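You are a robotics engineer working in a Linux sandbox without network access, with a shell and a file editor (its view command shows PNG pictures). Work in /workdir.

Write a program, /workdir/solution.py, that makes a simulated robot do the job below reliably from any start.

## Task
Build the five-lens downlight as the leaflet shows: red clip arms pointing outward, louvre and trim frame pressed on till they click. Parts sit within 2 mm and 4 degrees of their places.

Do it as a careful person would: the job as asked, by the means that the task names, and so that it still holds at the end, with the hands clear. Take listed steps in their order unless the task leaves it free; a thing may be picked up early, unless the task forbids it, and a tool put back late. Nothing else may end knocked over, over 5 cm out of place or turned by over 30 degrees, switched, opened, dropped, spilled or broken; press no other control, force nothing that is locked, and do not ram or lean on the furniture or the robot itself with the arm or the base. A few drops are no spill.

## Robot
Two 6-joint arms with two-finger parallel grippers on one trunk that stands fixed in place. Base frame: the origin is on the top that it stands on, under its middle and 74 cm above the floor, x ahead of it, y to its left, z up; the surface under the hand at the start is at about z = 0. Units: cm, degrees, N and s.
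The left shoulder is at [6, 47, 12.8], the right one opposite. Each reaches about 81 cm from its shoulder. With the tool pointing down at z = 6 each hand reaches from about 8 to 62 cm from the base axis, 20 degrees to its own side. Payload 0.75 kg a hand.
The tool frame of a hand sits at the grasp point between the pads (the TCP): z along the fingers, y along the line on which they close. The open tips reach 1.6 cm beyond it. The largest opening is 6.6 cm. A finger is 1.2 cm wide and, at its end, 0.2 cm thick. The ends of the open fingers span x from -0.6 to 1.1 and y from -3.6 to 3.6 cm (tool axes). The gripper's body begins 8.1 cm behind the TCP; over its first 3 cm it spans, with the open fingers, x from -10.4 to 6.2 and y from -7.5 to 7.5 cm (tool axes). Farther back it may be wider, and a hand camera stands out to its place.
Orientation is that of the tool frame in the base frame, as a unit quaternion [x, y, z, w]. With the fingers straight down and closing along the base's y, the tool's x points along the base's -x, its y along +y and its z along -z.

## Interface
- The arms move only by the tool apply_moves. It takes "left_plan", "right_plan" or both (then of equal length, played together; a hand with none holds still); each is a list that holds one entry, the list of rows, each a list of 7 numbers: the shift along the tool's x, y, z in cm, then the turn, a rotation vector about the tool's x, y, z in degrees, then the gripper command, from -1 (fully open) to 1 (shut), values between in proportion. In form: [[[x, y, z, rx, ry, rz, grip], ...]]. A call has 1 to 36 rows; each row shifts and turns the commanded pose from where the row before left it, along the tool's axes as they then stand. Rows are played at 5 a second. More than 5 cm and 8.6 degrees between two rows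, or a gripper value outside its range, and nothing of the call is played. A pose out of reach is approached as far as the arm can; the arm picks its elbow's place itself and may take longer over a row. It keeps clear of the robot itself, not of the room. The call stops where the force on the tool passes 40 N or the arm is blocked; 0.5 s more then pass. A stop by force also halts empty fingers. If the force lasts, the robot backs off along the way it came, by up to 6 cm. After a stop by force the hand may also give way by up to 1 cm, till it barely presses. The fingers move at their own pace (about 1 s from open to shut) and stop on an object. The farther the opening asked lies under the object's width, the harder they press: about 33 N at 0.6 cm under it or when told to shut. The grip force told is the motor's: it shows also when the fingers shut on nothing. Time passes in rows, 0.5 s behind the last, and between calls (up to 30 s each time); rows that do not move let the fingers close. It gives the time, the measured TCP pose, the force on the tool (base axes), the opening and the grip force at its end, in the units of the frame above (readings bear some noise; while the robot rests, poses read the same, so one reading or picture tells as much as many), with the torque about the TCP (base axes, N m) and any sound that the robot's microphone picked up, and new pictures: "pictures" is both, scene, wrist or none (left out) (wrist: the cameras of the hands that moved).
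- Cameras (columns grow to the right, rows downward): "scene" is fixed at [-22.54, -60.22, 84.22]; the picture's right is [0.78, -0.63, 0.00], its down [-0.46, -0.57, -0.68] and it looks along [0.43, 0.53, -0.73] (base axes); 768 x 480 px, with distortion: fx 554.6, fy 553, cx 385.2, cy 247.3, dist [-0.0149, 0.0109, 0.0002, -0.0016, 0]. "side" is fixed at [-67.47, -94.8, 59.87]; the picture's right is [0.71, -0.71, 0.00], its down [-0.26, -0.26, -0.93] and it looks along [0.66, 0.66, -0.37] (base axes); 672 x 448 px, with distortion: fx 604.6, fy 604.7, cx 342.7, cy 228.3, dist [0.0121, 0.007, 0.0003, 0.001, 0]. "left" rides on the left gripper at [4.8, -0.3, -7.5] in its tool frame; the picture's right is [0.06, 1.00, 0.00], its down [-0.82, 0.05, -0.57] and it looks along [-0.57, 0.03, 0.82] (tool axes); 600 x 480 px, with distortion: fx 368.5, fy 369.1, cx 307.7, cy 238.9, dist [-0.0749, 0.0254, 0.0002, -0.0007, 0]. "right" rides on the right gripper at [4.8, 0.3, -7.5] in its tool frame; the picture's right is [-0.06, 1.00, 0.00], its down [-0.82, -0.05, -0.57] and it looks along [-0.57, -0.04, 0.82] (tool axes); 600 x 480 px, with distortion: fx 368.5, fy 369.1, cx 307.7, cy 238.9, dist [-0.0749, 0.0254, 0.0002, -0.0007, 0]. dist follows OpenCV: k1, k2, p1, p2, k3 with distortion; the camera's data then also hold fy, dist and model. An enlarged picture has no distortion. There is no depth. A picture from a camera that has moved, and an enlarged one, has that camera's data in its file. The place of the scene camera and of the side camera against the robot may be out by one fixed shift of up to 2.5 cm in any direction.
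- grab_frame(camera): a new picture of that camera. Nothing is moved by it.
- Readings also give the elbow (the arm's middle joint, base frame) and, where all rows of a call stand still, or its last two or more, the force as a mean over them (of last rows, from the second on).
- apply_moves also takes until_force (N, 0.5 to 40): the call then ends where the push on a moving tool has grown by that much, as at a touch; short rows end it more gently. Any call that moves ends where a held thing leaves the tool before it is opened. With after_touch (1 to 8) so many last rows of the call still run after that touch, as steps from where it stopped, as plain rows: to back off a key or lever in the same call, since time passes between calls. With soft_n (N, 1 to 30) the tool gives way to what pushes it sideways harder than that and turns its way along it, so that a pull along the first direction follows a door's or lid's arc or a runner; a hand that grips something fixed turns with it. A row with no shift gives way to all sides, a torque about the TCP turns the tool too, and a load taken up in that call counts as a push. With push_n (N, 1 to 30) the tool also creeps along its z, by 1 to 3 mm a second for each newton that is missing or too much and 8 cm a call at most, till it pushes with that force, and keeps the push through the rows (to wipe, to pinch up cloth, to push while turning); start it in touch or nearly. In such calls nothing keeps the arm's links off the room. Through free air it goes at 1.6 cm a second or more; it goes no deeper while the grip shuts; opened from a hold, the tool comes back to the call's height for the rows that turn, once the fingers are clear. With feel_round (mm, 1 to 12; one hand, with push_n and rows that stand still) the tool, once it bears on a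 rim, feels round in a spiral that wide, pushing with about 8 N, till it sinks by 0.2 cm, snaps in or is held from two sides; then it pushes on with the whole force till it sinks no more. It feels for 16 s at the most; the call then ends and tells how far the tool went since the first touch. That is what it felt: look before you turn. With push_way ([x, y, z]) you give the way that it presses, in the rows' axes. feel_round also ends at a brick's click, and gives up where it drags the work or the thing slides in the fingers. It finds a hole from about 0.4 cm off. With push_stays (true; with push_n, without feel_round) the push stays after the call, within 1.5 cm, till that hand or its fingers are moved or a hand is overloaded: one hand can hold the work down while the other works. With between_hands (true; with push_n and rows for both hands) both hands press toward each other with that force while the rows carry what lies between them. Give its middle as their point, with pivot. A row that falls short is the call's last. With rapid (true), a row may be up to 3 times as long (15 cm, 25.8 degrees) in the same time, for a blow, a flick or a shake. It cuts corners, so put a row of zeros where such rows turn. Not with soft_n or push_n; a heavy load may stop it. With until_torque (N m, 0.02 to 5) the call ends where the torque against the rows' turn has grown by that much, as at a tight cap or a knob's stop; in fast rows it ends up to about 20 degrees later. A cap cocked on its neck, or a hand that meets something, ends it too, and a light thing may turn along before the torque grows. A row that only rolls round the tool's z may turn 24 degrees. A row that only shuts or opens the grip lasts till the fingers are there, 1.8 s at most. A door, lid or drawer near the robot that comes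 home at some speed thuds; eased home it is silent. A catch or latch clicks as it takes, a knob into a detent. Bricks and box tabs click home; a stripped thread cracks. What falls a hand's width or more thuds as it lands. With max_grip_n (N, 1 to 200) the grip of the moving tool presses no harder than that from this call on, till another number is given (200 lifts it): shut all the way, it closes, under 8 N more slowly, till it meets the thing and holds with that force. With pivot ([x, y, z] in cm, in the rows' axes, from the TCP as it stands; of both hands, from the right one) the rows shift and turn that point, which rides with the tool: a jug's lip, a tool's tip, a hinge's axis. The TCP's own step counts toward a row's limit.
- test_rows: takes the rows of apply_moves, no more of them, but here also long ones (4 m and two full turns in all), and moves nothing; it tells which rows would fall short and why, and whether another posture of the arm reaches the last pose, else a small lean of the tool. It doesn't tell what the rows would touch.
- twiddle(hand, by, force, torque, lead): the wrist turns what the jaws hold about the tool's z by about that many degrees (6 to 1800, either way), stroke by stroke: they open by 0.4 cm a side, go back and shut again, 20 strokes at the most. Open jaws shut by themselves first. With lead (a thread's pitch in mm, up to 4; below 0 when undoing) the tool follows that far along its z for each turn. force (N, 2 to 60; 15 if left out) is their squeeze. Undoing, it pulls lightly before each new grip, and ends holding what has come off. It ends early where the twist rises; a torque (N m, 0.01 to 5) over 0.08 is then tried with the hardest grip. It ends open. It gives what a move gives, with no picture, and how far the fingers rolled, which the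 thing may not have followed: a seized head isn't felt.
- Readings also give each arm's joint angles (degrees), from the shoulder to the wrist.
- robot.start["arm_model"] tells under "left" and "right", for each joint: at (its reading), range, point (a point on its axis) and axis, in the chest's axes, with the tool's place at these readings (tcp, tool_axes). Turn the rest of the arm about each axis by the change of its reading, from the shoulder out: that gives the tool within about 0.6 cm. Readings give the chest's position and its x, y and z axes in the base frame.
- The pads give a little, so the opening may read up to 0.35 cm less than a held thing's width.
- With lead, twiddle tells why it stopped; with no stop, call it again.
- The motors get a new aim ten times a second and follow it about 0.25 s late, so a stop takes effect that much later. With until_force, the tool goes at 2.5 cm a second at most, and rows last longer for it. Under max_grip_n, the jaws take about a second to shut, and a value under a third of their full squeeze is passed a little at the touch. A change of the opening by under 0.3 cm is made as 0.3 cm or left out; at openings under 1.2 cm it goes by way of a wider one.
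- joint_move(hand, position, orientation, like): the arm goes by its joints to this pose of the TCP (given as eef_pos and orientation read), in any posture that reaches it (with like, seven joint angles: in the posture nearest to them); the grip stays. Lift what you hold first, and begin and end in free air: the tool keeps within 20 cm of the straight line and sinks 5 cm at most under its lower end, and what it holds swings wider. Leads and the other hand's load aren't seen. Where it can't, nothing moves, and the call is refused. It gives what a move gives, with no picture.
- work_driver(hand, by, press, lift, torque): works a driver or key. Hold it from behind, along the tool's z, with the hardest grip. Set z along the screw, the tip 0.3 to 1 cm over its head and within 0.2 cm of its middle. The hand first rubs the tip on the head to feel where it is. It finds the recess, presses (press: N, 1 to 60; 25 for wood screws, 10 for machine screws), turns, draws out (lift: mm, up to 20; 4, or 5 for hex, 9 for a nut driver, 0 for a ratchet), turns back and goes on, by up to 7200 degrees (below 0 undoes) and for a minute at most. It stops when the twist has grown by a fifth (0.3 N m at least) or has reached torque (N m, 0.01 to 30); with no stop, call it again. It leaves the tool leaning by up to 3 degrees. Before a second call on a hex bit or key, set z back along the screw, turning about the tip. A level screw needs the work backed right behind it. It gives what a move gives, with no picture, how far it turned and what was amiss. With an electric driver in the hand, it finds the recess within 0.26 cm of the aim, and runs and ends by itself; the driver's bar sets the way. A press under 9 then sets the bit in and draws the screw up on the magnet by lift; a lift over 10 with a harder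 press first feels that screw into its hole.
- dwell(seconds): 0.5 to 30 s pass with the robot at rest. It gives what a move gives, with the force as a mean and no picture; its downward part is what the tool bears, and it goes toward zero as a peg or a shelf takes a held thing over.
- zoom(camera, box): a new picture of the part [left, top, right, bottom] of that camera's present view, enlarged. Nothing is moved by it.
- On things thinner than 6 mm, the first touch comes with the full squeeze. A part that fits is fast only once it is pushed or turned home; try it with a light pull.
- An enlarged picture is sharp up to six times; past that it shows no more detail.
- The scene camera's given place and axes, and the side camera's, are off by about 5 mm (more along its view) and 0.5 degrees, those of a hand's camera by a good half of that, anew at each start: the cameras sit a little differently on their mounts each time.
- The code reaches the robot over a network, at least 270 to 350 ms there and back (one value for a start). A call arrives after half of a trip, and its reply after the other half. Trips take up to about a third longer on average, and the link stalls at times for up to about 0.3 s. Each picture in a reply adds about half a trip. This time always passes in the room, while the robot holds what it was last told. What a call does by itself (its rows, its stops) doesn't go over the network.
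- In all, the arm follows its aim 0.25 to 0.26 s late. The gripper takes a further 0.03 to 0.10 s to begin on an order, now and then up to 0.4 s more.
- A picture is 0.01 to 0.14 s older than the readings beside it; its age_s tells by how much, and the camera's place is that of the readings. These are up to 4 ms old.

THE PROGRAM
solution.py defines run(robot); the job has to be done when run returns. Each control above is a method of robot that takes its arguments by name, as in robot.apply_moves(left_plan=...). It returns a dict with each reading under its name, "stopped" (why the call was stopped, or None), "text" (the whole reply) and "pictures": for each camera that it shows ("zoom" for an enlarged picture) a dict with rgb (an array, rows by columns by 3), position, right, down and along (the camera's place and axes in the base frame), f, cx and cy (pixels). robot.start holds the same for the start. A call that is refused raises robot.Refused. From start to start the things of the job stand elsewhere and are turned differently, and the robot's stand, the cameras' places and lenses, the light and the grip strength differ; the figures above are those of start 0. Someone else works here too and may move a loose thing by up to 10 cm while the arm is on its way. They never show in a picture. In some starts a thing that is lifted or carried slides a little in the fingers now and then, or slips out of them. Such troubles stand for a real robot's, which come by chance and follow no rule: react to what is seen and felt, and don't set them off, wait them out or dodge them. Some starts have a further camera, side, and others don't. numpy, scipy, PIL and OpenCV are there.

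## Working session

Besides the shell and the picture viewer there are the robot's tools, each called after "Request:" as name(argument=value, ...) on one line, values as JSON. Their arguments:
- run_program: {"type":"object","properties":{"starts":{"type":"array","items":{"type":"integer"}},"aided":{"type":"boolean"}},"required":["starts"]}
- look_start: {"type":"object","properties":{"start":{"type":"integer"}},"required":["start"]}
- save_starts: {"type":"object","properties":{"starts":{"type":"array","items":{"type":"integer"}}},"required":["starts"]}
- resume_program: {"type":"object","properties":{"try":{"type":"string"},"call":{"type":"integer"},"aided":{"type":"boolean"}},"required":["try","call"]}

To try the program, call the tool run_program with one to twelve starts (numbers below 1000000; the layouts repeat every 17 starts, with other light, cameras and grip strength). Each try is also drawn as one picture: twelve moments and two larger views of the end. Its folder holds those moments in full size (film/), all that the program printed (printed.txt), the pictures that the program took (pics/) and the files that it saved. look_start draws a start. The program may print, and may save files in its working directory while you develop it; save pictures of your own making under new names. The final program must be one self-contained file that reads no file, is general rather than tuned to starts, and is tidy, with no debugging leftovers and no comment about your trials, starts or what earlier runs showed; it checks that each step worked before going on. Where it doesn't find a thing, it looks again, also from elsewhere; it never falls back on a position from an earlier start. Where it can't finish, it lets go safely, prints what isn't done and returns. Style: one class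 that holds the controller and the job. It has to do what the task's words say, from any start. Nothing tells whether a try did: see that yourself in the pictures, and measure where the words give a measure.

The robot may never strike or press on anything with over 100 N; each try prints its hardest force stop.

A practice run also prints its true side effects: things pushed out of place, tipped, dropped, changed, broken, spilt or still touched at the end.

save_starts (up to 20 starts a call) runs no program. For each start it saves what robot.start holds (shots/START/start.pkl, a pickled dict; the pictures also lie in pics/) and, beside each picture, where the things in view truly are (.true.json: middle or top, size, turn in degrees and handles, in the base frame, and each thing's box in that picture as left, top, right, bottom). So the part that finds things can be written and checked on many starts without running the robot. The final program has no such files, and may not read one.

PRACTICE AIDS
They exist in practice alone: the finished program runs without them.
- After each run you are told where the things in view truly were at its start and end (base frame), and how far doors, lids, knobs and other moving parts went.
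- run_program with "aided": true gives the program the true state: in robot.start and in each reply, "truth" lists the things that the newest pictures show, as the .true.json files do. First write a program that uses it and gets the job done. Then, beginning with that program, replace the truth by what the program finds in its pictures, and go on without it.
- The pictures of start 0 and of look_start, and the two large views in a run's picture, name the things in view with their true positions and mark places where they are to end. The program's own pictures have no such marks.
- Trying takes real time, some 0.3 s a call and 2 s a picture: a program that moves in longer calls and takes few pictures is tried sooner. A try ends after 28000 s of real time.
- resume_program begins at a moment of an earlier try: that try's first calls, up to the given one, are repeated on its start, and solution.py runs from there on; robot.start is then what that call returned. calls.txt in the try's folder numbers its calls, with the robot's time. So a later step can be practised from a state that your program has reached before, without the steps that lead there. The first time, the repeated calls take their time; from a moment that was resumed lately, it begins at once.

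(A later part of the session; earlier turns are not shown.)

```bash
cd /workdir; cat dev/src/c_vision.py dev/src/d_search.py
```

```text
# ----------------------------------------------------------------------- vision

OPPONENTS = np.array([[1, 1, 1], [-3, 6, -3], [3, 0, -3]], np.float32) / 3


def camera_pose(picture):
    axes = np.array([picture["right"], picture["down"], picture["along"]]).T
    camera = shift(*picture["position"])
    camera[:3, :3] = Rotation.from_matrix(axes).as_matrix()
    return camera


def make_view(picture, camera):
    """A picture with its camera's pose and a mask of the pixels that may be used."""
    rgb = np.asarray(picture["rgb"], np.float32)
    free = np.zeros(rgb.shape[:2], np.uint8)
    free[3:-3, 3:-3] = 1
    soft = cv2.GaussianBlur(rgb, (0, 0), 2.2) @ OPPONENTS.T
    slopes = np.stack([cv2.Sobel(soft, -1, 1, 0), cv2.Sobel(soft, -1, 0, 1)], 2) / 8
    return SimpleNamespace(
        camera=camera, rgb=cv2.GaussianBlur(rgb, (0, 0), 0.7), free=free, classes=None,
        slopes=slopes / (norm(slopes, axis=(2, 3), keepdims=True) + 4),
        focal=np.array([picture["f"], picture.get("fy", picture["f"])]),
        centre=np.array([picture["cx"], picture["cy"]]), lens=picture.get("dist", np.zeros(5)))


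def project(view, points):
    """Pixels of points in the base frame; those behind the camera fall far outside."""
    x, y, z = np.moveaxis((points - view.camera[:3, 3]) @ view.camera[:3, :3], -1, 0)
    z = np.maximum(z, 1e-3)
    x, y = x / z, y / z
    k1, k2, p1, p2 = view.lens[:4]
    r2 = np.minimum(x * x + y * y, 2.0)
    gain = 1 + k1 * r2 + k2 * r2 * r2
    flat = np.stack([x * gain + 2 * p1 * x * y + p2 * (r2 + 2 * x * x),
                     y * gain + 2 * p2 * x * y + p1 * (r2 + 2 * y * y)], -1)
    return np.clip(flat, -20, 20) * view.focal + view.centre


def pixel_index(view, pixels):
    """Row and column of each pixel, held within the picture."""
    rows, columns = view.free.shape
    return (np.clip(pixels[..., 1] + 0.5, 0, rows - 1).astype(int),
            np.clip(pixels[..., 0] + 0.5, 0, columns - 1).astype(int))


def shows(view, points):
    return view.free[pixel_index(view, project(view, points))] > 0


def masked(view, solids, margin=4):
    """The view without the pixels that convex solids (corners in the base frame) cover."""
    free = view.free.copy()
    for corners in solids:
        points = np.linspace(corners[:, None], corners, 5).reshape(-1, 3)
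        points = points[(points - view.camera[:3, 3]) @ view.camera[:3, 2] > 1]
        if len(points):
            hull = cv2.convexHull(project(view, points).round().astype(np.int32))
            cv2.fillConvexPoly(free, hull, 0)
            cv2.polylines(free, [hull], True, 0, 2 * margin)
    return SimpleNamespace(**{**vars(view), "free": free, "classes": None})


def outline(view, shape, pose, others=()):
    """The edge points of a shape that the view should show, with their steps in colour."""
    eye = view.camera[:3, 3]
    sight = shape.points - carry(inv(pose), eye[None])
    first, second = ((normal * sight).sum(1) < 0 for normal in shape.normals)
    sharp = (shape.normals[0] * shape.normals[1]).sum(1) < 0.6
    index = np.flatnonzero((first != second) | (first & sharp))
    in_picture = shows(view, carry(pose, shape.points[index]))
    index = index[in_picture]
    rays = carry(pose, shape.points[index]) - eye
    across = np.cross(rays, shape.tangents[index] @ pose[:3, :3].T)
    broadside = norm(across, axis=1) > 0.2 * norm(rays, axis=1)
    across *= (norm(rays, axis=1) / (norm(across, axis=1) + 1e-9) / view.focal[0])[:, None]
    pairs = np.vstack([rays + across, rays - across])
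    depth = np.full(len(pairs), np.inf)
    paint, shadow = np.full(len(pairs), GREEN), np.full(len(pairs), 18.0)
    for thing, where in [(shape, pose), *others]:
        reach, face = cast(thing, where, eye, pairs)
        nearer = reach < depth
        depth[nearer], face = reach[nearer], face[nearer]
        paint[nearer] = thing.colours[face]
        shadow[nearer] = 32 * (1 - np.maximum(thing.planes[face, :3] @ where[2, :3], 0))
    if norm(pose[:3, 3] - eye) > 27:  # from afar a lens is plain white
        paint[paint == GLASS] = WHITE
    step = np.subtract(*np.split(PALETTE[paint] - shadow[:, None], 2))
    shown = np.abs(np.minimum(*np.split(depth, 2)) - 1) < 0.02
    keep = shown & broadside & (norm(step, axis=1) > 8)
    index, spots = index[keep], rays[keep] + eye
    pixels = project(view, spots)
    along = project(view, spots + 1e-3 * shape.tangents[index] @ pose[:3, :3].T) - pixels
    normal = along[:, ::-1] * [1, -1] / norm(along, axis=1)[:, None]
    normal *= np.sign(((project(view, spots + across[keep]) - pixels) * normal).sum(1))[:, None]
    # Close by, glass may look lighter or darker than its surroundings: a step of unknown sign.
    contrast = np.c_[step[keep] @ OPPONENTS.T, np.zeros(len(index))]
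    unsure = (np.maximum(*np.split(paint, 2))[keep] == GLASS) & (np.abs(contrast[:, 0]) < 110)
    contrast[unsure, 3], contrast[unsure, 0] = 20 + 0.6 * np.abs(contrast[unsure, 0]), 0
    contrast[unsure & (norm(contrast[:, 1:3], axis=1) < 25), 1:3] = 0
    weight = np.clip(norm(contrast, axis=1) / 120, 0.2, 1)
    hue = contrast / norm(contrast, axis=1)[:, None]
    crosswise = np.abs(shape.tangents[index, X]) < 0.7  # these few alone fix a long part lengthwise
    weight[crosswise] *= np.clip(0.5 * weight[~crosswise].sum() / (weight[crosswise].sum() + 1), 1, 4)
    return SimpleNamespace(points=shape.points[index], normal=normal, share=in_picture.mean(),
                           hue=hue[:, :3], unsigned=hue[:, 3], weight=weight)


def edge_offsets(view, edges, pixels, reach):
    """How far along its normal each expected edge is found, and how strong it is there."""
    span = np.arange(-reach - 1, reach + 1.01, 0.5)
    lines = (pixels[:, None] + edges.normal[:, None] * span[:, None]).astype(np.float32)
    profile = cv2.remap(view.rgb, lines, None, cv2.INTER_LINEAR, borderMode=cv2.BORDER_REPLICATE)
    slope = profile[:, 2:] - profile[:, :-2]
    size, hue = norm(slope, axis=2), slope @ OPPONENTS.T
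    alike = (hue * edges.hue[:, None]).sum(2) >= 0.1 * norm(hue, axis=2) * (edges.unsigned == 0)[:, None]
    before, here, after = size[:, :-2], size[:, 1:-1], size[:, 2:]
    peak = (here >= after) & (here > before) & alike[:, 1:-1]
    peak &= view.free[pixel_index(view, lines[:, 2:-2])] > 0
    score = peak * np.sqrt(here) * np.exp(-(span[2:-2] / reach) ** 2)
    best = np.arange(len(score)), score.argmax(1)
    bend = before[best] - 2 * here[best] + after[best] - 1e-6
    offset = span[2:-2][best[1]] + 0.25 * np.clip((before[best] - after[best]) / bend, -1, 1)
    return offset, np.clip((here[best] - 2) / (1 + 0.08 * profile.mean((1, 2))), 0, 1) * peak[best]


def fit(view, shape, pose, others=(), reaches=(7, 5, 4, 3, 2, 2), spread=(2.0, 4.0), firm=None):
    """Fit a pose to the picture's edges.  It strays from the given one by about spread
    (cm, degrees) where they say little, and along the vector firm by about that vector's
    length.  Support is the share of edges that were found."""
    start, prior = pose, np.diag(np.repeat(spread, 3) ** -2.0)
    if firm is not None:
        prior[:3, :3] += np.outer(firm, firm) / norm(firm) ** 4
    for reach in reaches:
        edges = outline(view, shape, pose, others)
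        if len(edges.points) < 12:
            return SimpleNamespace(pose=start, support=0.0, share=0.0)
        spots = carry(pose, edges.points)
        pixels = project(view, spots)
        offset, strength = edge_offsets(view, edges, pixels, reach)
        slide = ((project(view, spots + 1e-4 * np.eye(3)[:, None]) - pixels) * edges.normal).sum(2).T
        rates = np.c_[slide, np.radians(np.cross(spots - pose[:3, 3], slide))] * 1e4
        step, home = np.zeros(6), between(pose, start)
        for tolerance in (1.0, 0.6, 0.4, 0.3, 0.3):
            miss = (offset - rates @ step) / (reach * tolerance)
            weight = edges.weight * strength / (1 + miss ** 2) ** 2 / reach
            information = rates.T @ (rates * weight[:, None])
            step = np.linalg.solve(information + prior, rates.T @ (weight * offset) + prior @ home)
        pose = moved(pose, step)
    found = strength * np.exp(-(offset - rates @ step) ** 2)
    return SimpleNamespace(pose=pose, support=found @ edges.weight / edges.weight.sum(),
                           share=edges.share, covariance=inv(information + prior / 100))


def align(view, shape, pose, reach, others=(), firm=None):
    """Slide a pose across the picture, or square to the vector firm, by up to reach pixels, to
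    where its edges match best.  Returns the score and the pose."""
    edges = outline(view, shape, pose, others)
    if len(edges.points) < 12:
        return -1.0, pose
    steps = np.array(list(product(range(-(reach // 3) * 3, reach + 1, 3), repeat=2)))
    some = np.linspace(0, len(edges.points) - 1, 120).astype(int)
    spots, weight = carry(pose, edges.points[some]), edges.weight[some]
    index = pixel_index(view, project(view, spots) + steps[:, None])
    slopes = np.einsum("snij,ni->snj", view.slopes[index], edges.normal[some])
    match = (slopes * edges.hue[some]).sum(2) + np.abs(slopes[..., 0]) * edges.unsigned[some]
    match[view.free[index] == 0] = 0.1
    score = match @ weight / weight.sum() - 0.03 * (steps ** 2).sum(1) / reach ** 2
    middle, ways = spots.mean(0), null_space([view.camera[:3, Z] if firm is None else firm])
    rates = project(view, middle + 1e-3 * ways.T) - project(view, middle)
    slide = ways @ np.linalg.lstsq(rates.T * 1e3, steps[score.argmax()])[0]
    return score.max(), shift(*slide) @ pose


def variants(view, pose, headings=(0,), depths=(0,), slides=(0,)):
    """The pose turned, moved by shares of its distance from the camera, and slid lengthwise."""
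    sight = pose[:3, 3] - view.camera[:3, 3]
    return [shift(*sight * depth) @ pose @ shift(slide) @ turn(Z, heading)
            for heading, depth, slide in product(headings, depths, slides)]


def locate(view, shape, guesses, reach, others=(), keep=3, **options):
    """The best fit that the most promising guesses lead to."""
    def merit(found):
        return found.support + 0.1 * found.share

    firm = options.get("firm")
    aligned = [align(view, shape, guess, reach, others, firm) for guess in guesses]
    aligned.sort(key=lambda candidate: -candidate[0])
    best = max((fit(view, shape, pose, others, **options) for _, pose in aligned[:keep]), key=merit)
    if shape.stations and firm is None and 0.3 < best.support < 0.75:  # it may be out by one of five like stations
        rivals = [fit(view, shape, best.pose @ shift(side * PITCH), others, **options) for side in SIDES]
        best = max([best] + [found for found in rivals if found.support > best.support + 0.08], key=merit)
    return best


# ---------------------------------------------------------- searching the table

CELL = 0.3
UNSEEN = 0.55
TABLE_X, TABLE_Y = np.meshgrid(np.arange(-24, 68, CELL), np.arange(-66, 62, CELL), indexing="ij")


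def colour_classes(view):
    """How much each pixel looks like each colour, with the green mat as white balance."""
    red, green, blue = np.moveaxis(view.rgb, -1, 0)
    mat = (green > 1.25 * red) & (green > 1.08 * blue) & (green > 40)
    balance = PALETTE[GREEN] / np.median(view.rgb[mat], 0) if mat.mean() > 0.01 else 1.0
    red, green, blue = np.moveaxis(view.rgb * np.float32(balance), -1, 0)
    light = (red + green + blue) / 3
    greenness = (green - np.maximum(red, blue)) / (light + 10)
    warmth = ((red + green) / 2 - blue) / (light + 10)
    redness = (red - green) / (light + 10)

    def ramp(value, start, end):
        return np.clip((value - start) / (end - start), 0, 1)

    classes = np.zeros((len(PALETTE),) + light.shape, np.float32)
    classes[GREEN] = ramp(greenness, 0.06, 0.13) * ramp(light, 15, 30)
    plain = 1 - classes[GREEN]
    classes[WHITE] = plain * ramp(light, 125, 185) * ramp(warmth, 0.26, 0.16)
    classes[BLACK] = plain * ramp(light, 90, 55)
    classes[BEIGE] = ramp(warmth, 0.08, 0.16) * ramp(light, 95, 135) * ramp(redness, 0.4, 0.25)
    classes[YELLOW] = ramp(warmth, 0.14, 0.4) * ramp(light, 100, 140) * ramp(redness, 0.6, 0.4)
    classes[RED] = ramp(redness, 0.25, 0.55) * ramp((green - blue) / (light + 10), 0.5, 0.35)
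    classes[GREY] = plain * ramp(light, 50, 75) * ramp(light, 200, 170) * ramp(np.abs(warmth), 0.18, 0.1)
    return classes


def classes_of(view):
    if view.classes is None:
        view.classes, view.maps = colour_classes(view), {}
        view.classes[:, view.free == 0] = UNSEEN
    return view.classes


def table_map(view, height):
    """The view's colour classes laid out on the table's grid, for things of that height.
    Cells that the view does not show hold a middling value."""
    classes, level = classes_of(view), round(height / 0.6)
    if level not in view.maps:
        grid = np.stack([TABLE_X, TABLE_Y, np.full(TABLE_X.shape, level * 0.6)], -1)
        rows, columns = pixel_index(view, project(view, grid))
        view.maps[level] = np.ascontiguousarray(classes[:, rows, columns])
    return view.maps[level]


def template(shape):
    """Points on a shape's top by colour, and a ring of points on the ground round it."""
    size = (shape.high - shape.low)[:2]
    spacing = np.sqrt(size.prod() / 500)
    axes = [np.arange(low + spacing / 2, high, spacing) for low, high in zip(shape.low[:2], shape.high)]
    eye = np.array([0, 0, 500.0])
    rays = np.stack(np.meshgrid(*axes, [0.0]), -1).reshape(-1, 3) - eye
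    reach, face = cast(shape, np.eye(4), eye, rays)
    hit = np.isfinite(reach)
    spots, colours = eye + rays[hit] * reach[hit, None], shape.colours[face[hit]]
    if BLACK in colours:  # little else shows of what lies under the louvre
        colours[colours == WHITE] = SHADE
    else:
        colours[colours == GLASS] = WHITE
    groups = {colour: spots[colours == colour] for colour in set(colours) - {STEEL, SHADE, GLASS}}
    groups = {colour: points[np.linspace(0, len(points) - 1, 37).astype(int)]
              for colour, points in groups.items() if len(points) > 8}
    circle = cone(1, 1, 0, 0)[:20, None, :2] * (0.45 + 0.01 * size.max())
    rim = cv2.convexHull(np.float32(shape.corners[:, :2] + circle).reshape(-1, 2))[:, 0]
    rim = np.vstack([rim, rim[:1]])
    run = np.r_[0, np.cumsum(norm(np.diff(rim, axis=0), axis=1))]
    marks = np.linspace(0, run[-1], 36, endpoint=False)
    ring = np.c_[np.interp(marks, run, rim[:, 0]), np.interp(marks, run, rim[:, 1]), 0 * marks]
    return groups, ring, np.bincount(colours, minlength=len(PALETTE))[list(groups)].argmax()


def spot(view, shape, headings, count, kit=None, height=0.0):
    """The places (score, pose) where a shape's top and the ground round it match the view
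    best.  The ground is the green mat, or the grey kitting board at the pose kit."""
    groups, ring, largest = template(shape)
    groups = {colour: points + [0, 0, height] for colour, points in groups.items()}
    main = list(groups)[largest]
    on_kit = 0.0
    if kit is not None:
        local = carry(inv(kit), np.stack([TABLE_X, TABLE_Y, 0 * TABLE_X], -1))
        on_kit = (np.abs(local) < shape_of("kit").high + 3).all(-1)
    levels = [table_map(view, z) for z in (0, height + shape.high[2])]
    ground = np.max([np.maximum(level[GREEN], level[GREY] * on_kit) for level in levels], 0)
    ground = ground.astype(np.float32)
    width = int((shape.high - shape.low)[:2].min() / CELL)
    present = table_map(view, groups[main][:, 2].min())[main]
    likely = cv2.blur(np.float32((present > 0.4) & (present != np.float32(UNSEEN))), (width, width)) > 0.15
    likely &= cv2.blur(np.float32(ground > UNSEEN + 0.1), (2 * width + 6,) * 2) > 0.2
    stride = 1 + (width > 30) * 2
    likely[np.arange(likely.shape[0]) % stride > 0] = False
    likely[:, np.arange(likely.shape[1]) % stride > 0] = False
    cells = np.flatnonzero(likely)

    def mean_over(points, heading, layers):
        steps = np.round(carry(turn(Z, heading), points)[:, :2] / CELL).astype(int) @ [ground.shape[1], 1]
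        return np.mean([layer.take(cells + step, mode="clip") for step, layer in zip(steps, layers)], 0)

    scores = np.zeros((len(headings), len(cells)))
    for row, heading in zip(scores, headings):
        inside = [mean_over(points, heading, [table_map(view, z)[colour] for z in points[:, 2]])
                  for colour, points in groups.items()]
        row[:] = (inside[largest] + np.mean(inside, 0)) / 2 * mean_over(ring, heading, [ground] * len(ring))
    x, y, best, found = TABLE_X.flat[cells], TABLE_Y.flat[cells], scores.max(0), []
    while len(found) < count and best.max(initial=0) > 0.1:
        i = best.argmax()
        found.append((best[i], standing(x[i], y[i], headings[scores[:, i].argmax()], height)))
        best[np.hypot(x - x[i], y - y[i]) < max(2.0, 0.6 * shape.high[0])] = 0
    return found


def grounded(view, pose, height):
    """The pose slid along the line of sight to a height, and levelled."""
    eye = view.camera[:3, 3]
    x, y, _ = eye + (pose[:3, 3] - eye) * (eye[2] - height) / (eye[2] - pose[2, 3])
    return standing(x, y, heading_of(pose), height)


def colour_match(view, shape, pose):
    """How well the least matching colour on a shape's top shows in the view."""
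    matches = []
    for colour, points in template(shape)[0].items():
        spots = carry(pose, points)
        rows, columns = pixel_index(view, project(view, spots[shows(view, spots)]))
        if len(rows) > 6:
            matches.append(classes_of(view)[colour, rows, columns].mean())
    return min(matches, default=0.0)


def find_long(view, shape, kit, others, height, facing):
    """Good fits of a long thing anywhere in the view.  Facing lists the directions along which
    its x axis may roughly lie."""
    fits = []
    for score, pose in spot(view, shape, np.arange(0, 180, 6), 2, kit, height):
        if score > 0.3:
            cut = not shows(view, carry(pose, shape.corners * 1.15)).all()
            headings = [180 * (way @ pose[:3, X] < 0) for way in facing]
            guesses = variants(view, pose, headings, (-0.05, 0, 0.05), (-PITCH, 0, PITCH) if cut else (0,))
            fits.append(locate(view, shape, guesses, 9, others))
    return [found for found in fits if found.support > 0.6 and found.share > 0.45
            and abs(found.pose[2, 3] - height) < 4 and tilt_of(found.pose) < 12
            and colour_match(view, shape, found.pose) > 0.25]


# Small parts are first spotted by a mark: its shape, and where it is on the part.
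MARKS = {"lens": (make_shape([(cone(1.1, 1.1, 1.5, 1.6), WHITE)]), (0, 0, 1.4)),
         "clip": (make_shape([(cone(0.65, 0.65, 0.5, 0.6), RED)]), (2.7, 0, 0.6))}
# How they may lie: the usual way first.
ATTITUDES = {"lens": [np.eye(4), turn(Y, 56)],
             "clip": [turn(Y, 31), turn(Y, 10), turn(Y, 58), turn(X, 90), turn(X, -90)]}
# A lens that misses its seat may wedge askew in the hole or stay on top of the carrier.
ASTRAY = [turn(Z, np.arange(0, 360, 30)) @ shift(x, 0, z) @ turn(Y, tilt) @ shift(z=-0.8)
          for x, z, tilt in ((-0.3, 1.4, 40), (-0.44, 1.48, 53))] + [[shift(x, 0, 0.96)] for x in (-1.1, 1.1)]


def mark_of(kind, pose):
    return carry(pose, np.array([MARKS[kind][1]]))[0, :2]


def find_small(view, kind, x, y, kit):
    """The best fit of a lens or a clip whose mark is near x, y, on the table or on the kitting
    board at the pose kit."""
    on_kit = kit is not None and np.all(np.abs(inv(kit) @ [x, y, 0, 1])[:2] < shape_of("kit").high[:2])
    best, under = None, [] if kit is None else [(shape_of("kit"), kit)]
    for attitude in ATTITUDES[kind]:
        lying = resting(kind, attitude)
        lying[:2, 3] -= mark_of(kind, lying)
        headings = np.arange(0, 360, 20 if tilt_of(attitude) else 360)
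        found = locate(view, shape_of(kind), shift(x, y, 0.6 * on_kit) @ turn(Z, headings) @ lying, 9, under,
                       reaches=(5, 4, 3, 2, 2), spread=(0.7, 3))
        if best is None or found.support > best.support + 0.1:
            best = found
        if best.support > 0.85:
            break
    return best


def find_held(view, part, shape, hand, others):
    """The best fit of a part that may have slid or swung in the fingers of a hand at that pose."""
    before, step = hand @ part.in_hand, between(part.in_hand, squared(part.kind, part.in_hand))
    holds = [moved(part.in_hand, step * share) for share in ((0, 0.5, 1) if norm(step) > 6 else (0,))]
    if part.kind == "lens":  # its outline tells too little about its tilt and distance
        sight = (before @ shift(z=1.4) - view.camera)[:3, 3]
        options = dict(spread=(0.4, 0.3), firm=0.01 * sight / norm(sight))
        across = np.cross(sight, hand[:3, Y]) / norm(sight)
        guesses = [shift(*across * x) @ hand @ hold for hold in holds for x in (-0.6, 0, 0.6)]
    else:
        options = dict(spread=(0.4, 3.0))
        guesses = [hand @ turn(Y, pitch) @ shift(x, 0, z) @ hold for hold in holds
                   for pitch, x, z in product((-20, -10, -4, 0, 4, 10, 20), (-1, 0, 1), (-0.5, 0, 0.4))]
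    found = fit(view, shape, before, others, **options)
    if found.support > 0.72 and norm(between(before, found.pose)[:3]) < 0.15:
        return found
    return max(found, locate(view, shape, guesses, 15, others, keep=5, **options), key=lambda f: f.support)
```

```bash
cd /workdir; cat dev/src/e_motion.py dev/src/g_plan.py
```

```text
# ------------------------------------------------------------- controller and job

SIDE_WALL, FRONT_WALL = 57.5, 64.0  # the arms keep inside these
MAST_BALLS = np.array([[0, 0, 2.5, 6.0]] + [[-0.27 * z, 0, z, 3.8] for z in range(8, 70, 4)])
FOOT_BALLS = np.array([[x, y, z, r] for x, y, _ in SHOULDER.values() for z, r in ((0, 8), (12, 8.5))])
PARKED = {"left": standing(32, 44, 180, 22), "right": standing(32, -47, 180, 22)}
SITE_BALLS = np.array([[x, 0, 2, 3.2 if abs(x) < 8 else 2.0] for x in range(-10, 11, 2)])
APPROACH = 9.0  # a part is first looked at from this far above its grasp
PLAY = 1.3  # the fingers open this much wider than the part
HOVER = 3.0  # a part is lined up this far above its seat
AWAY = {"left": np.array([-0.5, -1, 0]), "right": np.array([-0.5, 1, 0])}  # where reach runs out
HOPELESS = 100  # moves that cost this much are not tried


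def pauses(kind):
    """Where a held part pauses on its way into a seat, far enough aside for the camera to see
    the body below it."""
    aside = 2.0 + 0.75 * WIDTH[kind]
    first = shift(-5, 1.5 * aside) if kind == "clip" else shift(0, aside)
    return first @ shift(z=HOVER + 3.5), shift(0, aside, HOVER), shift(0, -aside, HOVER)


@dataclass(eq=False)
class Thing:
    """Something on the table.  A part has a pose in the hand while it is held, and
    a seat in the body's frame once it is fitted."""
    kind: str
    pose: np.ndarray
    in_hand: np.ndarray = None
    seat: np.ndarray = None
    fast: bool = False  # whether it has clicked
    seen_by: str = None  # the hand that has last seen it from close by
    evidence: float = 0.0  # how well a picture has matched it where it is
    misses: int = 0  # failed attempts to fit it with its present grasp
    propped: bool = False  # whether it may have been picked up at an unknown slope


class Setback(Exception):
    """An attempt went wrong in a way that another attempt may put right."""


class Downlight:
    """Drives the two arms and builds the downlight step by step."""

    def __init__(self, robot):
        self.robot = robot
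        self.state = robot.start
        self.random = np.random.default_rng(0)
        self.offsets = {hand: np.zeros(6) for hand in HANDS}  # true joint angles less read ones
        self.doubt = {hand: np.diag([0.5, 0.6, 0.8, 2.5, 2.5, 3.0]) ** 2 for hand in HANDS}
        self.aim = {hand: self.joints(hand) for hand in HANDS}  # commanded joint angles
        self.slack = {hand: np.zeros(6) for hand in HANDS}
        self.aim_known = {hand: False for hand in HANDS}
        self.opening = {hand: FULL_GAP for hand in HANDS}
        self.mount = {}
        self.held = {hand: None for hand in HANDS}
        self.clicks = 0  # how many have been heard
        self.balked = []  # (hand, posture, penalty, spread) of moves that have gone wrong
        self.things = []
        self.body = Thing("body", np.eye(4))
        self.site = np.eye(4)  # where the body is to stand
        self.last_seen = []  # where to look first for something that has gone missing
        self.fallen = set()  # the kinds of part that may have toppled
        self.mislaid = False  # whether a part that has gone missing may lie on the body
        self.shaken = False  # whether a setback may have dislodged something since the last check
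        self.product = shape_of("body")  # the body with all that has been fitted to it

    # ---- readings

    def joints(self, hand):
        tool = shift(*self.state[f"{hand}_eef_pos"])
        tool[:3, :3] = Rotation.from_quat(self.state[f"{hand}_orientation"]).as_matrix()
        return posture(hand, tool @ TOOL_TO_PINCH, reached=True) + self.offsets[hand]

    def pose(self, hand):
        return hand_pose(hand, self.joints(hand))

    def gap(self, hand):
        return self.state[f"{hand}_finger_gap"]

    def bearing(self, hand):
        """Whether the hand rests on something, by more force than friction could account for."""
        return self.state[f"{hand}_wrist_force"][Z] > 22

    # ---- moving

    def rows(self, hand, postures):
        commands = np.array([self.aim[hand], *postures]) - self.offsets[hand]
        tools = hand_pose(hand, commands) @ inv(TOOL_TO_PINCH)
        grip = 1 - 2 * self.opening[hand] / FULL_GAP
        return [[*map(float, seen_from(a, b)), grip] for a, b in zip(tools, tools[1:])]

    def play(self, hand, postures, rest=1, **options):
        """Lead the command through postures.  Returns False if the call was cut short."""
        postures = list(postures)
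        postures += [postures[-1] if postures else self.aim[hand]] * rest
        for first in range(0, len(postures), 36):
            batch = postures[first:first + 36]
            lag = self.aim[hand] - self.joints(hand)
            plan = {f"{hand}_plan": [self.rows(hand, batch)]}
            try:
                self.state = self.robot.apply_moves(**plan, **options)
            except self.robot.Refused as refusal:
                raise Setback("a move was refused") from refusal
            self.clicks += bool(re.search("heard:.*(snap|click)", self.state["text"]))
            if self.state["stopped"] or "out of reach" in self.state["text"]:
                self.aim[hand], self.slack[hand] = self.joints(hand), np.zeros(6)
                self.aim_known[hand] = False
                return False
            self.aim[hand] = batch[-1]
            taken_up = batch[-1] - self.joints(hand) - lag
            self.slack[hand] = np.clip(self.slack[hand] + taken_up, -DEAD_BAND, DEAD_BAND)
        return True

    def reset_aim(self, hand):
        """Command the pose that the hand has, since rows only ever add to the command."""
        joints = self.joints(hand)
        try:
            self.state = self.robot.joint_move(hand=hand, position=self.state[f"{hand}_eef_pos"],
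                                               orientation=self.state[f"{hand}_orientation"])
        except self.robot.Refused:
            return
        self.aim[hand], self.aim_known[hand] = joints, True

    def lead(self, hand, change):
        """What each joint's command needs in addition to get over its friction."""
        share = np.clip(np.abs(change) / [0.04, 0.08, 0.08, 0.08, 0.08, 0.12], 0, 1) ** 2
        return share * (DEAD_BAND * np.sign(change) - self.slack[hand]) * [1, 1, 1, 0, 0, 1]

    def glide(self, hand, goal, pace=1.5, rest=1, **options):
        """Move the measured pose along a straight line to goal, pace cm to a row."""
        here = self.pose(hand)
        step = between(here, goal)
        count = int(max(norm(step[:3]) / pace, norm(step[3:]) / (3 * pace))) + 1
        line = np.array([moved(here, step * n / count) for n in range(1, count + 1)])
        changes = posture(hand, line) - self.joints(hand)
        if np.isnan(changes).any() or np.abs(np.diff(changes, axis=0, prepend=0)).max() > 30:
            return False
        return self.play(hand, self.aim[hand] + self.lead(hand, changes[-1]) + changes, rest, **options)

    def nudge(self, hand, error):
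        """One small move that takes out an error, above all in x, y and heading."""
        weights = np.array([30, 30, 10, 1, 1, 5.0])
        rates = jacobian(hand, self.joints(hand)) * weights[:, None]
        change = np.linalg.solve(rates.T @ rates + np.diag([1, 8, 4, 1, 1, 0.2]), rates.T @ (weights * error))
        return self.play(hand, [self.aim[hand] + self.lead(hand, change) + change * [1, 1, 1, 0.8, 0.8, 1]])

    def settle(self, hand, goal, within=0.06, tries=8):
        """Nudge the hand until it rests on goal.  Returns whether it does."""
        for _ in range(tries):
            error = between(self.pose(hand), goal)
            if norm(error[:2]) < within and np.all(
                    np.abs(error[2:]) < np.array([0.0, 0.7, 0.7, 0.1]) + 2 * within):
                return True
            error[2:5] -= np.clip(error[2:5], [-0.04, -0.4, -0.4], [0.04, 0.4, 0.4])
            before = self.aim[hand]
            if norm(error[:3]) > 2 or norm(error[3:]) > 6 or not self.nudge(hand, error):
                return False
            if self.bearing(hand):
                self.play(hand, [before])
                return False
        return False

    def reach(self, hand, goal, within=0.15, pace=1.5):
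        """Glide to goal and settle there."""
        if not self.glide(hand, goal, pace):
            raise Setback("the arm was stopped")
        self.settle(hand, goal, within)
        if norm(between(self.pose(hand), goal)[:3]) > 0.3 + 2 * within:
            raise Setback("the arm fell short")

    def set_opening(self, hand, opening):
        self.opening[hand] = float(np.clip(opening, 0, FULL_GAP))
        self.play(hand, [], rest=2)

    # ---- keeping clear

    def carried(self, thing):
        return (thing if thing.seat is None else self.body) in self.held.values()

    def clearance(self, balls, ignore=(), floor=0.0):
        """Least distance from balls to the table and the things on it."""
        centres, radii = balls[..., :3], balls[..., 3]
        room = centres[..., 2] - floor
        for thing in self.things:
            if thing not in ignore and not self.carried(thing):
                for planes in bounds_of(thing.kind):
                    planes = planes @ inv(thing.pose)
                    room = np.minimum(room, (centres @ planes[:, :3].T + planes[:, 3]).max(-1))
        return (room - radii).min(-1)

    def arm_room(self, hand, joints, extra=None, ignore=(), floor=0.0, other_parked=False):
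        """Least distance from an arm to the room, the things and the rest of the robot."""
        result = np.full(joints.shape[:-1], -9.0)
        possible = joint_room(hand, joints - self.offsets[hand]) >= 0
        balls = arm_balls(hand, joints[possible], extra)
        other = HANDS[hand == "left"]
        other_joints = posture(other, PARKED[other]) if other_parked else self.joints(other)
        trunk = np.vstack([MAST_BALLS, arm_balls(other, other_joints, finger_balls(5)[::8])])
        room = self.clearance(balls, ignore, floor)
        room = np.minimum(room, ([FRONT_WALL, SIDE_WALL] - balls[..., :2] - balls[..., 3:]).min((-1, -2)))
        for mine, fixed in ((balls, trunk), (balls[..., len(UPPER_ARM_BALLS) + 1:, :], FOOT_BALLS)):
            square = ((mine[..., :3] ** 2).sum(-1)[..., None] + (fixed[:, :3] ** 2).sum(-1)
                      - 2 * mine[..., :3] @ fixed[:, :3].T)
            apart = np.sqrt(np.maximum(square, 0)) - mine[..., 3:] - fixed[:, 3]
            room = np.minimum(room, apart.min((-1, -2)))
        result[possible] = room
        return result

    def load_balls(self, hand):
        """Balls round the fingertips and round what they hold, with a margin."""
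        balls = np.array([[0, side * self.gap(hand) / 2, z, 1.5] for side in SIDES for z in (1, 5)])
        part = self.held[hand]
        return np.vstack([balls, placed_balls(part.in_hand, part_balls(part.kind))]) if part else balls

    def routes(self, hand, start, end):
        """Lists of postures that lead clear of everything from start to end, shortest first."""
        extra = self.load_balls(hand)

        def room(joints):
            return self.arm_room(hand, joints, extra, floor=2.5)

        def clear(a, b):
            line = room(np.linspace(a, b, int(np.abs(b - a).max() / 3) + 3))
            return line.min() >= min(0.5, line[0] - 0.3, line[-1] - 0.3)

        start = np.clip(start, *(np.add(limit[hand], self.offsets[hand]) + margin
                                 for limit, margin in ((JOINT_LOW, 0.01), (JOINT_HIGH, -0.01))))
        if clear(start, end):
            yield [end]
        middle = (start + end) / 2
        for size in (8, 20, 40):
            detours = middle + self.random.normal(size=(120, 6)) * size * [1, 1, 1, 0.6, 0.6, 2]
            detours = detours[room(detours) > 2]
            for via in detours[np.argsort(norm(detours - middle, axis=1))][:25]:
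                if clear(start, via) and clear(via, end):
                    yield [via, end]
        for _ in range(150):
            vias = np.array([start, end]) + self.random.normal(size=(2, 6)) * [15, 20, 25, 10, 20, 30]
            if room(vias).min() > 2 and clear(start, vias[0]) and clear(*vias) and clear(vias[1], end):
                yield [*vias, end]

    @staticmethod
    def path(hand, corners, pace):
        """Postures along straight joint moves, with the hand no more than pace cm apart."""
        postures = []
        for a, b in zip(corners, corners[1:]):
            time = np.linspace(0, 1, 41)
            line = hand_pose(hand, a + (b - a) * time[:, None])
            steps = np.array([between(p, q) for p, q in zip(line, line[1:])])
            cost = np.maximum((norm(steps[:, :3], axis=1) + 0.03 * norm(steps[:, 3:], axis=1)) / pace,
                              norm(steps[:, 3:], axis=1) / 7.5)
            total = np.r_[0, np.cumsum(cost + 1e-6)]
            marks = np.cumsum([0.4, 0.7] + [1.0] * int(max(total[-1] - 1, 0)) + [0.7, 0.35])
            share = np.interp(marks / marks[-1] * total[-1], total, time)
            postures += list(a + (b - a) * share[:, None])
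        return postures

    def passable(self, hand, postures):
        """Whether the robot's own check lets the hand follow postures."""
        stride = len(postures) // 35 + 1
        rows = self.rows(hand, postures[::-1][::stride][::-1])
        try:
            return "fall short" not in self.robot.test_rows(**{f"{hand}_plan": [rows]})["text"]
        except self.robot.Refused:
            return False

    def travel(self, hand, goal):
        """Bring the hand through free air to goal.  Returns whether it got there."""
        if not self.aim_known[hand]:
            self.reset_aim(hand)
        start, end = self.aim[hand], posture(hand, goal)
        if joint_room(hand, end - self.offsets[hand]) < 0:
            return False
        for _, route in zip(range(6), self.routes(hand, start, end)):
            postures = self.path(hand, [start, *route], 3.0 if self.held[hand] else 4.5)
            if self.passable(hand, postures):
                if not self.play(hand, postures, rest=2):
                    return False
                last = end - [start, *route][-2]
                self.slack[hand] = np.where(np.abs(last) > 2, DEAD_BAND * np.sign(last), self.slack[hand])
                return True
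        return False

    def park(self, hand):
        there = norm(between(self.pose(hand), PARKED[hand]) / [1, 1, 1, 3, 3, 3]) < 6
        return there or self.travel(hand, PARKED[hand])

    def make_way_for(self, hand):
        if not self.park(HANDS[hand == "left"]):
            raise Setback("the other arm could not make way")

    # ---- planning

    def pose_costs(self, hand, poses, ignore=()):
        """How awkward hand poses are for the arm; infinite where it cannot take them up."""
        joints = posture(hand, poses)
        room = self.arm_room(hand, joints, ignore=ignore, other_parked=True)
        freedom = joint_room(hand, joints - self.offsets[hand])
        stretch = np.maximum(-38 - joints[..., 2], 0) / 12
        cost = tilt_of(poses) / 20 + np.maximum(2.5 - room, 0) + np.maximum(4 - freedom, 0) / 2 + stretch ** 2
        for other, balked, penalty, spread in self.balked:
            cost += (other == hand) * penalty * np.exp(-(norm(joints - balked, axis=-1) / spread) ** 2)
        return np.where(room > 0.3, cost, np.inf)

    def on_body(self, pose):
        return bool(np.all(np.abs(inv(self.body.pose) @ pose[:, 3] - [0, 0, 5, 1]) < [9, 2, 3.4, 1]))

    def pick_costs(self, hand, thing, pose=None, chosen=slice(None)):
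        """Cost of picking a thing up, for each of its symmetries (rows) and grasps (columns)."""
        kind, pose = thing.kind, thing.pose if pose is None else pose
        choices, awkward = (values[chosen] for values in grasps(kind))
        poses = (pose @ symmetries(kind))[:, None] @ choices
        roll = np.abs(poses[..., 2, 1])
        endwise = np.abs(choices[:, Y, Y]) < 0.5
        cost = np.where((roll < 0.56) & (endwise == on_side(kind, pose)),
                        awkward + 60 * np.maximum(roll - 0.15, 0), np.inf)
        cost += self.on_body(pose) * tilt_of(poses) / 5
        ignore = [thing] + self.assembly() * (kind == "body" or self.on_body(pose))
        for stage in (poses, poses @ shift(z=APPROACH), shift(z=5) @ poses):
            cost[cost < np.inf] += self.pose_costs(hand, stage[cost < np.inf], ignore) / 2
        fingers = np.vstack([finger_balls(width_of(kind, pose) + spare) for spare in (0, PLAY)])
        floor, tips = floor_under(kind, pose), placed_balls(poses[cost < np.inf], fingers)
        room = self.clearance(tips, [thing] + ignore * (kind != "lens"), floor - 0.3)
        squeeze = 8 * np.maximum(0.6 - room, 0) + 30 * np.maximum(-room, 0)
        cost[cost < np.inf] += np.where((room > -0.7) & (tips[..., 2].min(-1) > floor - 0.25), squeeze, np.inf)
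        return cost

    def best_hand(self, thing):
        return min(HANDS, key=lambda hand: self.pick_costs(hand, thing).min())

    def place_costs(self, hand, kind, seat, choices):
        """Cost of bringing a part to a seat (in the base frame), by symmetry and grasp."""
        seats = (seat @ symmetries(kind, True))[:, None]
        poses = np.array([seats @ stage @ choices for stage in (np.eye(4), *pauses(kind))])
        return self.pose_costs(hand, poses, self.assembly()).sum(0) / 2

    def direct_costs(self, hand, kind, seat, spare=0.6):
        """For each grasp, the cost of fitting a part to a seat with it, with spare cm of reach left."""
        choices, costs = grasps(kind)
        good = suits(kind, choices)
        costs = np.full(len(costs), np.inf)
        costs[good] = self.place_costs(hand, kind, shift(*AWAY[hand] * spare) @ seat, choices[good]).min(0)
        return costs

    def free_places(self, balls, ignore, aside=27):
        """Poses on the table, up to aside from its middle, at which balls have room, with that room."""
        x, y, heading = np.array(list(product(range(16, 44, 3), range(-aside, aside + 1, 3), range(0, 360, 15)))).T
        poses = turn(Z, heading)
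        poses[:, 0, 3], poses[:, 1, 3] = x, y
        room = self.clearance(placed_balls(poses, balls), ignore, floor=-9)
        return poses[room > 1.2], room[room > 1.2]

    def moving_costs(self, hand, site):
        """For each grasp of the body, the cost of setting it down at a site with it."""
        poses = (site @ symmetries("body"))[:, None] @ grasps("body")[0]
        return sum(self.pose_costs(hand, shift(*AWAY[hand][:2], z) @ poses, self.assembly()) for z in (0, 7)).min(0)

    def building_cost(self, site, picks, spare):
        """Cost of fitting the remaining parts at a site, given the costs of picking them up."""
        total = 0.0
        for kind in dict.fromkeys(self.to_do()):
            seats = self.free_seats(kind)
            for seat in seats[::max(len(seats) - 1, 1)]:
                fitting = {hand: 2 * self.direct_costs(hand, kind, site @ seat, spare) for hand in HANDS}
                easiest = min(costs.min() for costs in fitting.values())
                if easiest > HOPELESS and kind == self.to_do()[0]:
                    return np.inf
                for part in self.known(kind):
                    direct = min((picks[hand, part] + fitting[hand]).min() for hand in HANDS)
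                    regrasp = easiest + min(picks[hand, part].min() for hand in HANDS)
                    if kind == "board":  # it is hard to pick up from the bare table
                        total += min(direct, regrasp + 200, 300)
                    else:
                        total += min(direct, regrasp + 20, 80) / (1 + (kind in SMALL))
                total += min(easiest / 2, 30)
        return total

    def choose_site(self):
        """Where to build, or None for where the body is, and the loose parts that are in the way."""
        body = self.body
        parts = [thing for thing in self.things if thing.kind in SEATS and thing.seat is None]
        picks = {(hand, part): self.pick_costs(hand, part).min(0) for hand in HANDS for part in parts + [body]}
        movable = [part for part in parts if part.kind != "board" and not self.holder()
                   and min(picks[hand, part].min() for hand in HANDS) < 20]
        sites, room = self.free_places(SITE_BALLS, self.assembly() + movable)
        balls, in_way = placed_balls(sites, SITE_BALLS), np.zeros((len(sites), len(movable)), bool)
        for blocks, part in zip(in_way.T, movable):
            apart = self.clearance(balls, [thing for thing in self.things if thing is not part], floor=-9)
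            blocks[:] = apart < 1.2
            room = np.where(blocks, room, np.minimum(room, apart))
        bother = 20 + 35 * in_way.sum(1) - 3 * np.minimum(room, 4)
        order = np.argsort(norm(sites[:, :2, 3] - [28, 1], axis=1) + bother / 8 + 99 * (sites[:, 1, 0] < 0))
        options = []
        for i in order[:60]:
            moving = min(((0 if self.holder() else picks[hand, body]) + self.moving_costs(hand, sites[i])).min()
                         for hand in ([self.holder()] if self.holder() else HANDS))
            options.append((self.building_cost(sites[i], picks, 2.0) + bother[i] + moving, sites[i],
                            [part for part, blocks in zip(movable, in_way[i]) if blocks]))
        here = standing(*body.pose[:2, 3], heading_of(body.pose))
        if not self.holder() and self.clearance(placed_balls(here, SITE_BALLS), self.assembly(), floor=-9) > 0:
            options.append((self.building_cost(here, picks, 1.5) - 12, None, []))
        best, site, blockers = min(options, key=lambda option: option[0], default=(np.inf, None, []))
        if best == np.inf:
            raise Setback("there is no room to build")
        return site, blockers

    def choose_rest(self, hand, seats):
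        """Where to set the held part down, so that it can best be fitted to one of the seats from
        there, or without seats, so that it is out of the way.  A toppled part is set on an edge,
        tipped so far that it falls back towards its base."""
        part = self.held[hand]
        kind, grasp = part.kind, inv(part.in_hand)
        if on_stands(kind, part.pose):
            return part.pose
        balls = part_balls(kind) + [0, 0, 0, 3.0 if kind in TOPPLED else 1.0]
        places, room = self.free_places(balls, [], 42)
        body = self.body.pose
        taken = carry(np.array([body, self.site]), SITE_BALLS[:, :3]).reshape(-1, 3)
        places = places[norm(carry(places, balls[:, :3])[:, :, None] - taken, axis=-1).min((1, 2)) > 6]
        wanted = [28, 0 if seats else 22 * np.sign(SHOULDER[hand][Y])]
        fitting = {other: np.min([self.direct_costs(other, kind, body @ seat) for seat in seats], 0)
                   for other in HANDS if seats}
        tipped = 20 * np.sign(part.pose[2, Y]) if on_side(kind, part.pose) else -60 * (kind in TOPPLED)
        usual = turn(X, tipped) @ (ATTITUDES[kind][0] if kind in SMALL else np.eye(4))
        options = [(HOPELESS, part.pose)]
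        for extra, attitude in ((0, usual), (30, part.pose), (35, part.in_hand)):
            poses = places @ resting(kind, turn(Z, -heading_of(attitude)) @ shift(*-attitude[:3, 3]) @ attitude)
            cost = sum(self.pose_costs(hand, shift(z=z) @ poses @ grasp) for z in (0, 7)) / 2 + extra
            cost += norm(poses[:, :2, 3] - wanted, axis=1) / 4
            for i in [i for i in np.argsort(cost + self.random.uniform(0, 3, len(cost))) if cost[i] < np.inf][:60]:
                after = [(self.pick_costs(other, part, shift(*AWAY[other]) @ poses[i], costs < np.inf)
                          + costs[costs < np.inf]).min(initial=np.inf) for other, costs in fitting.items()]
                options.append((cost[i] + min(after + [50]), poses[i]))
            if min(option[0] for option in options) < 30:
                break
        return min(options, key=lambda option: option[0])[1]
```

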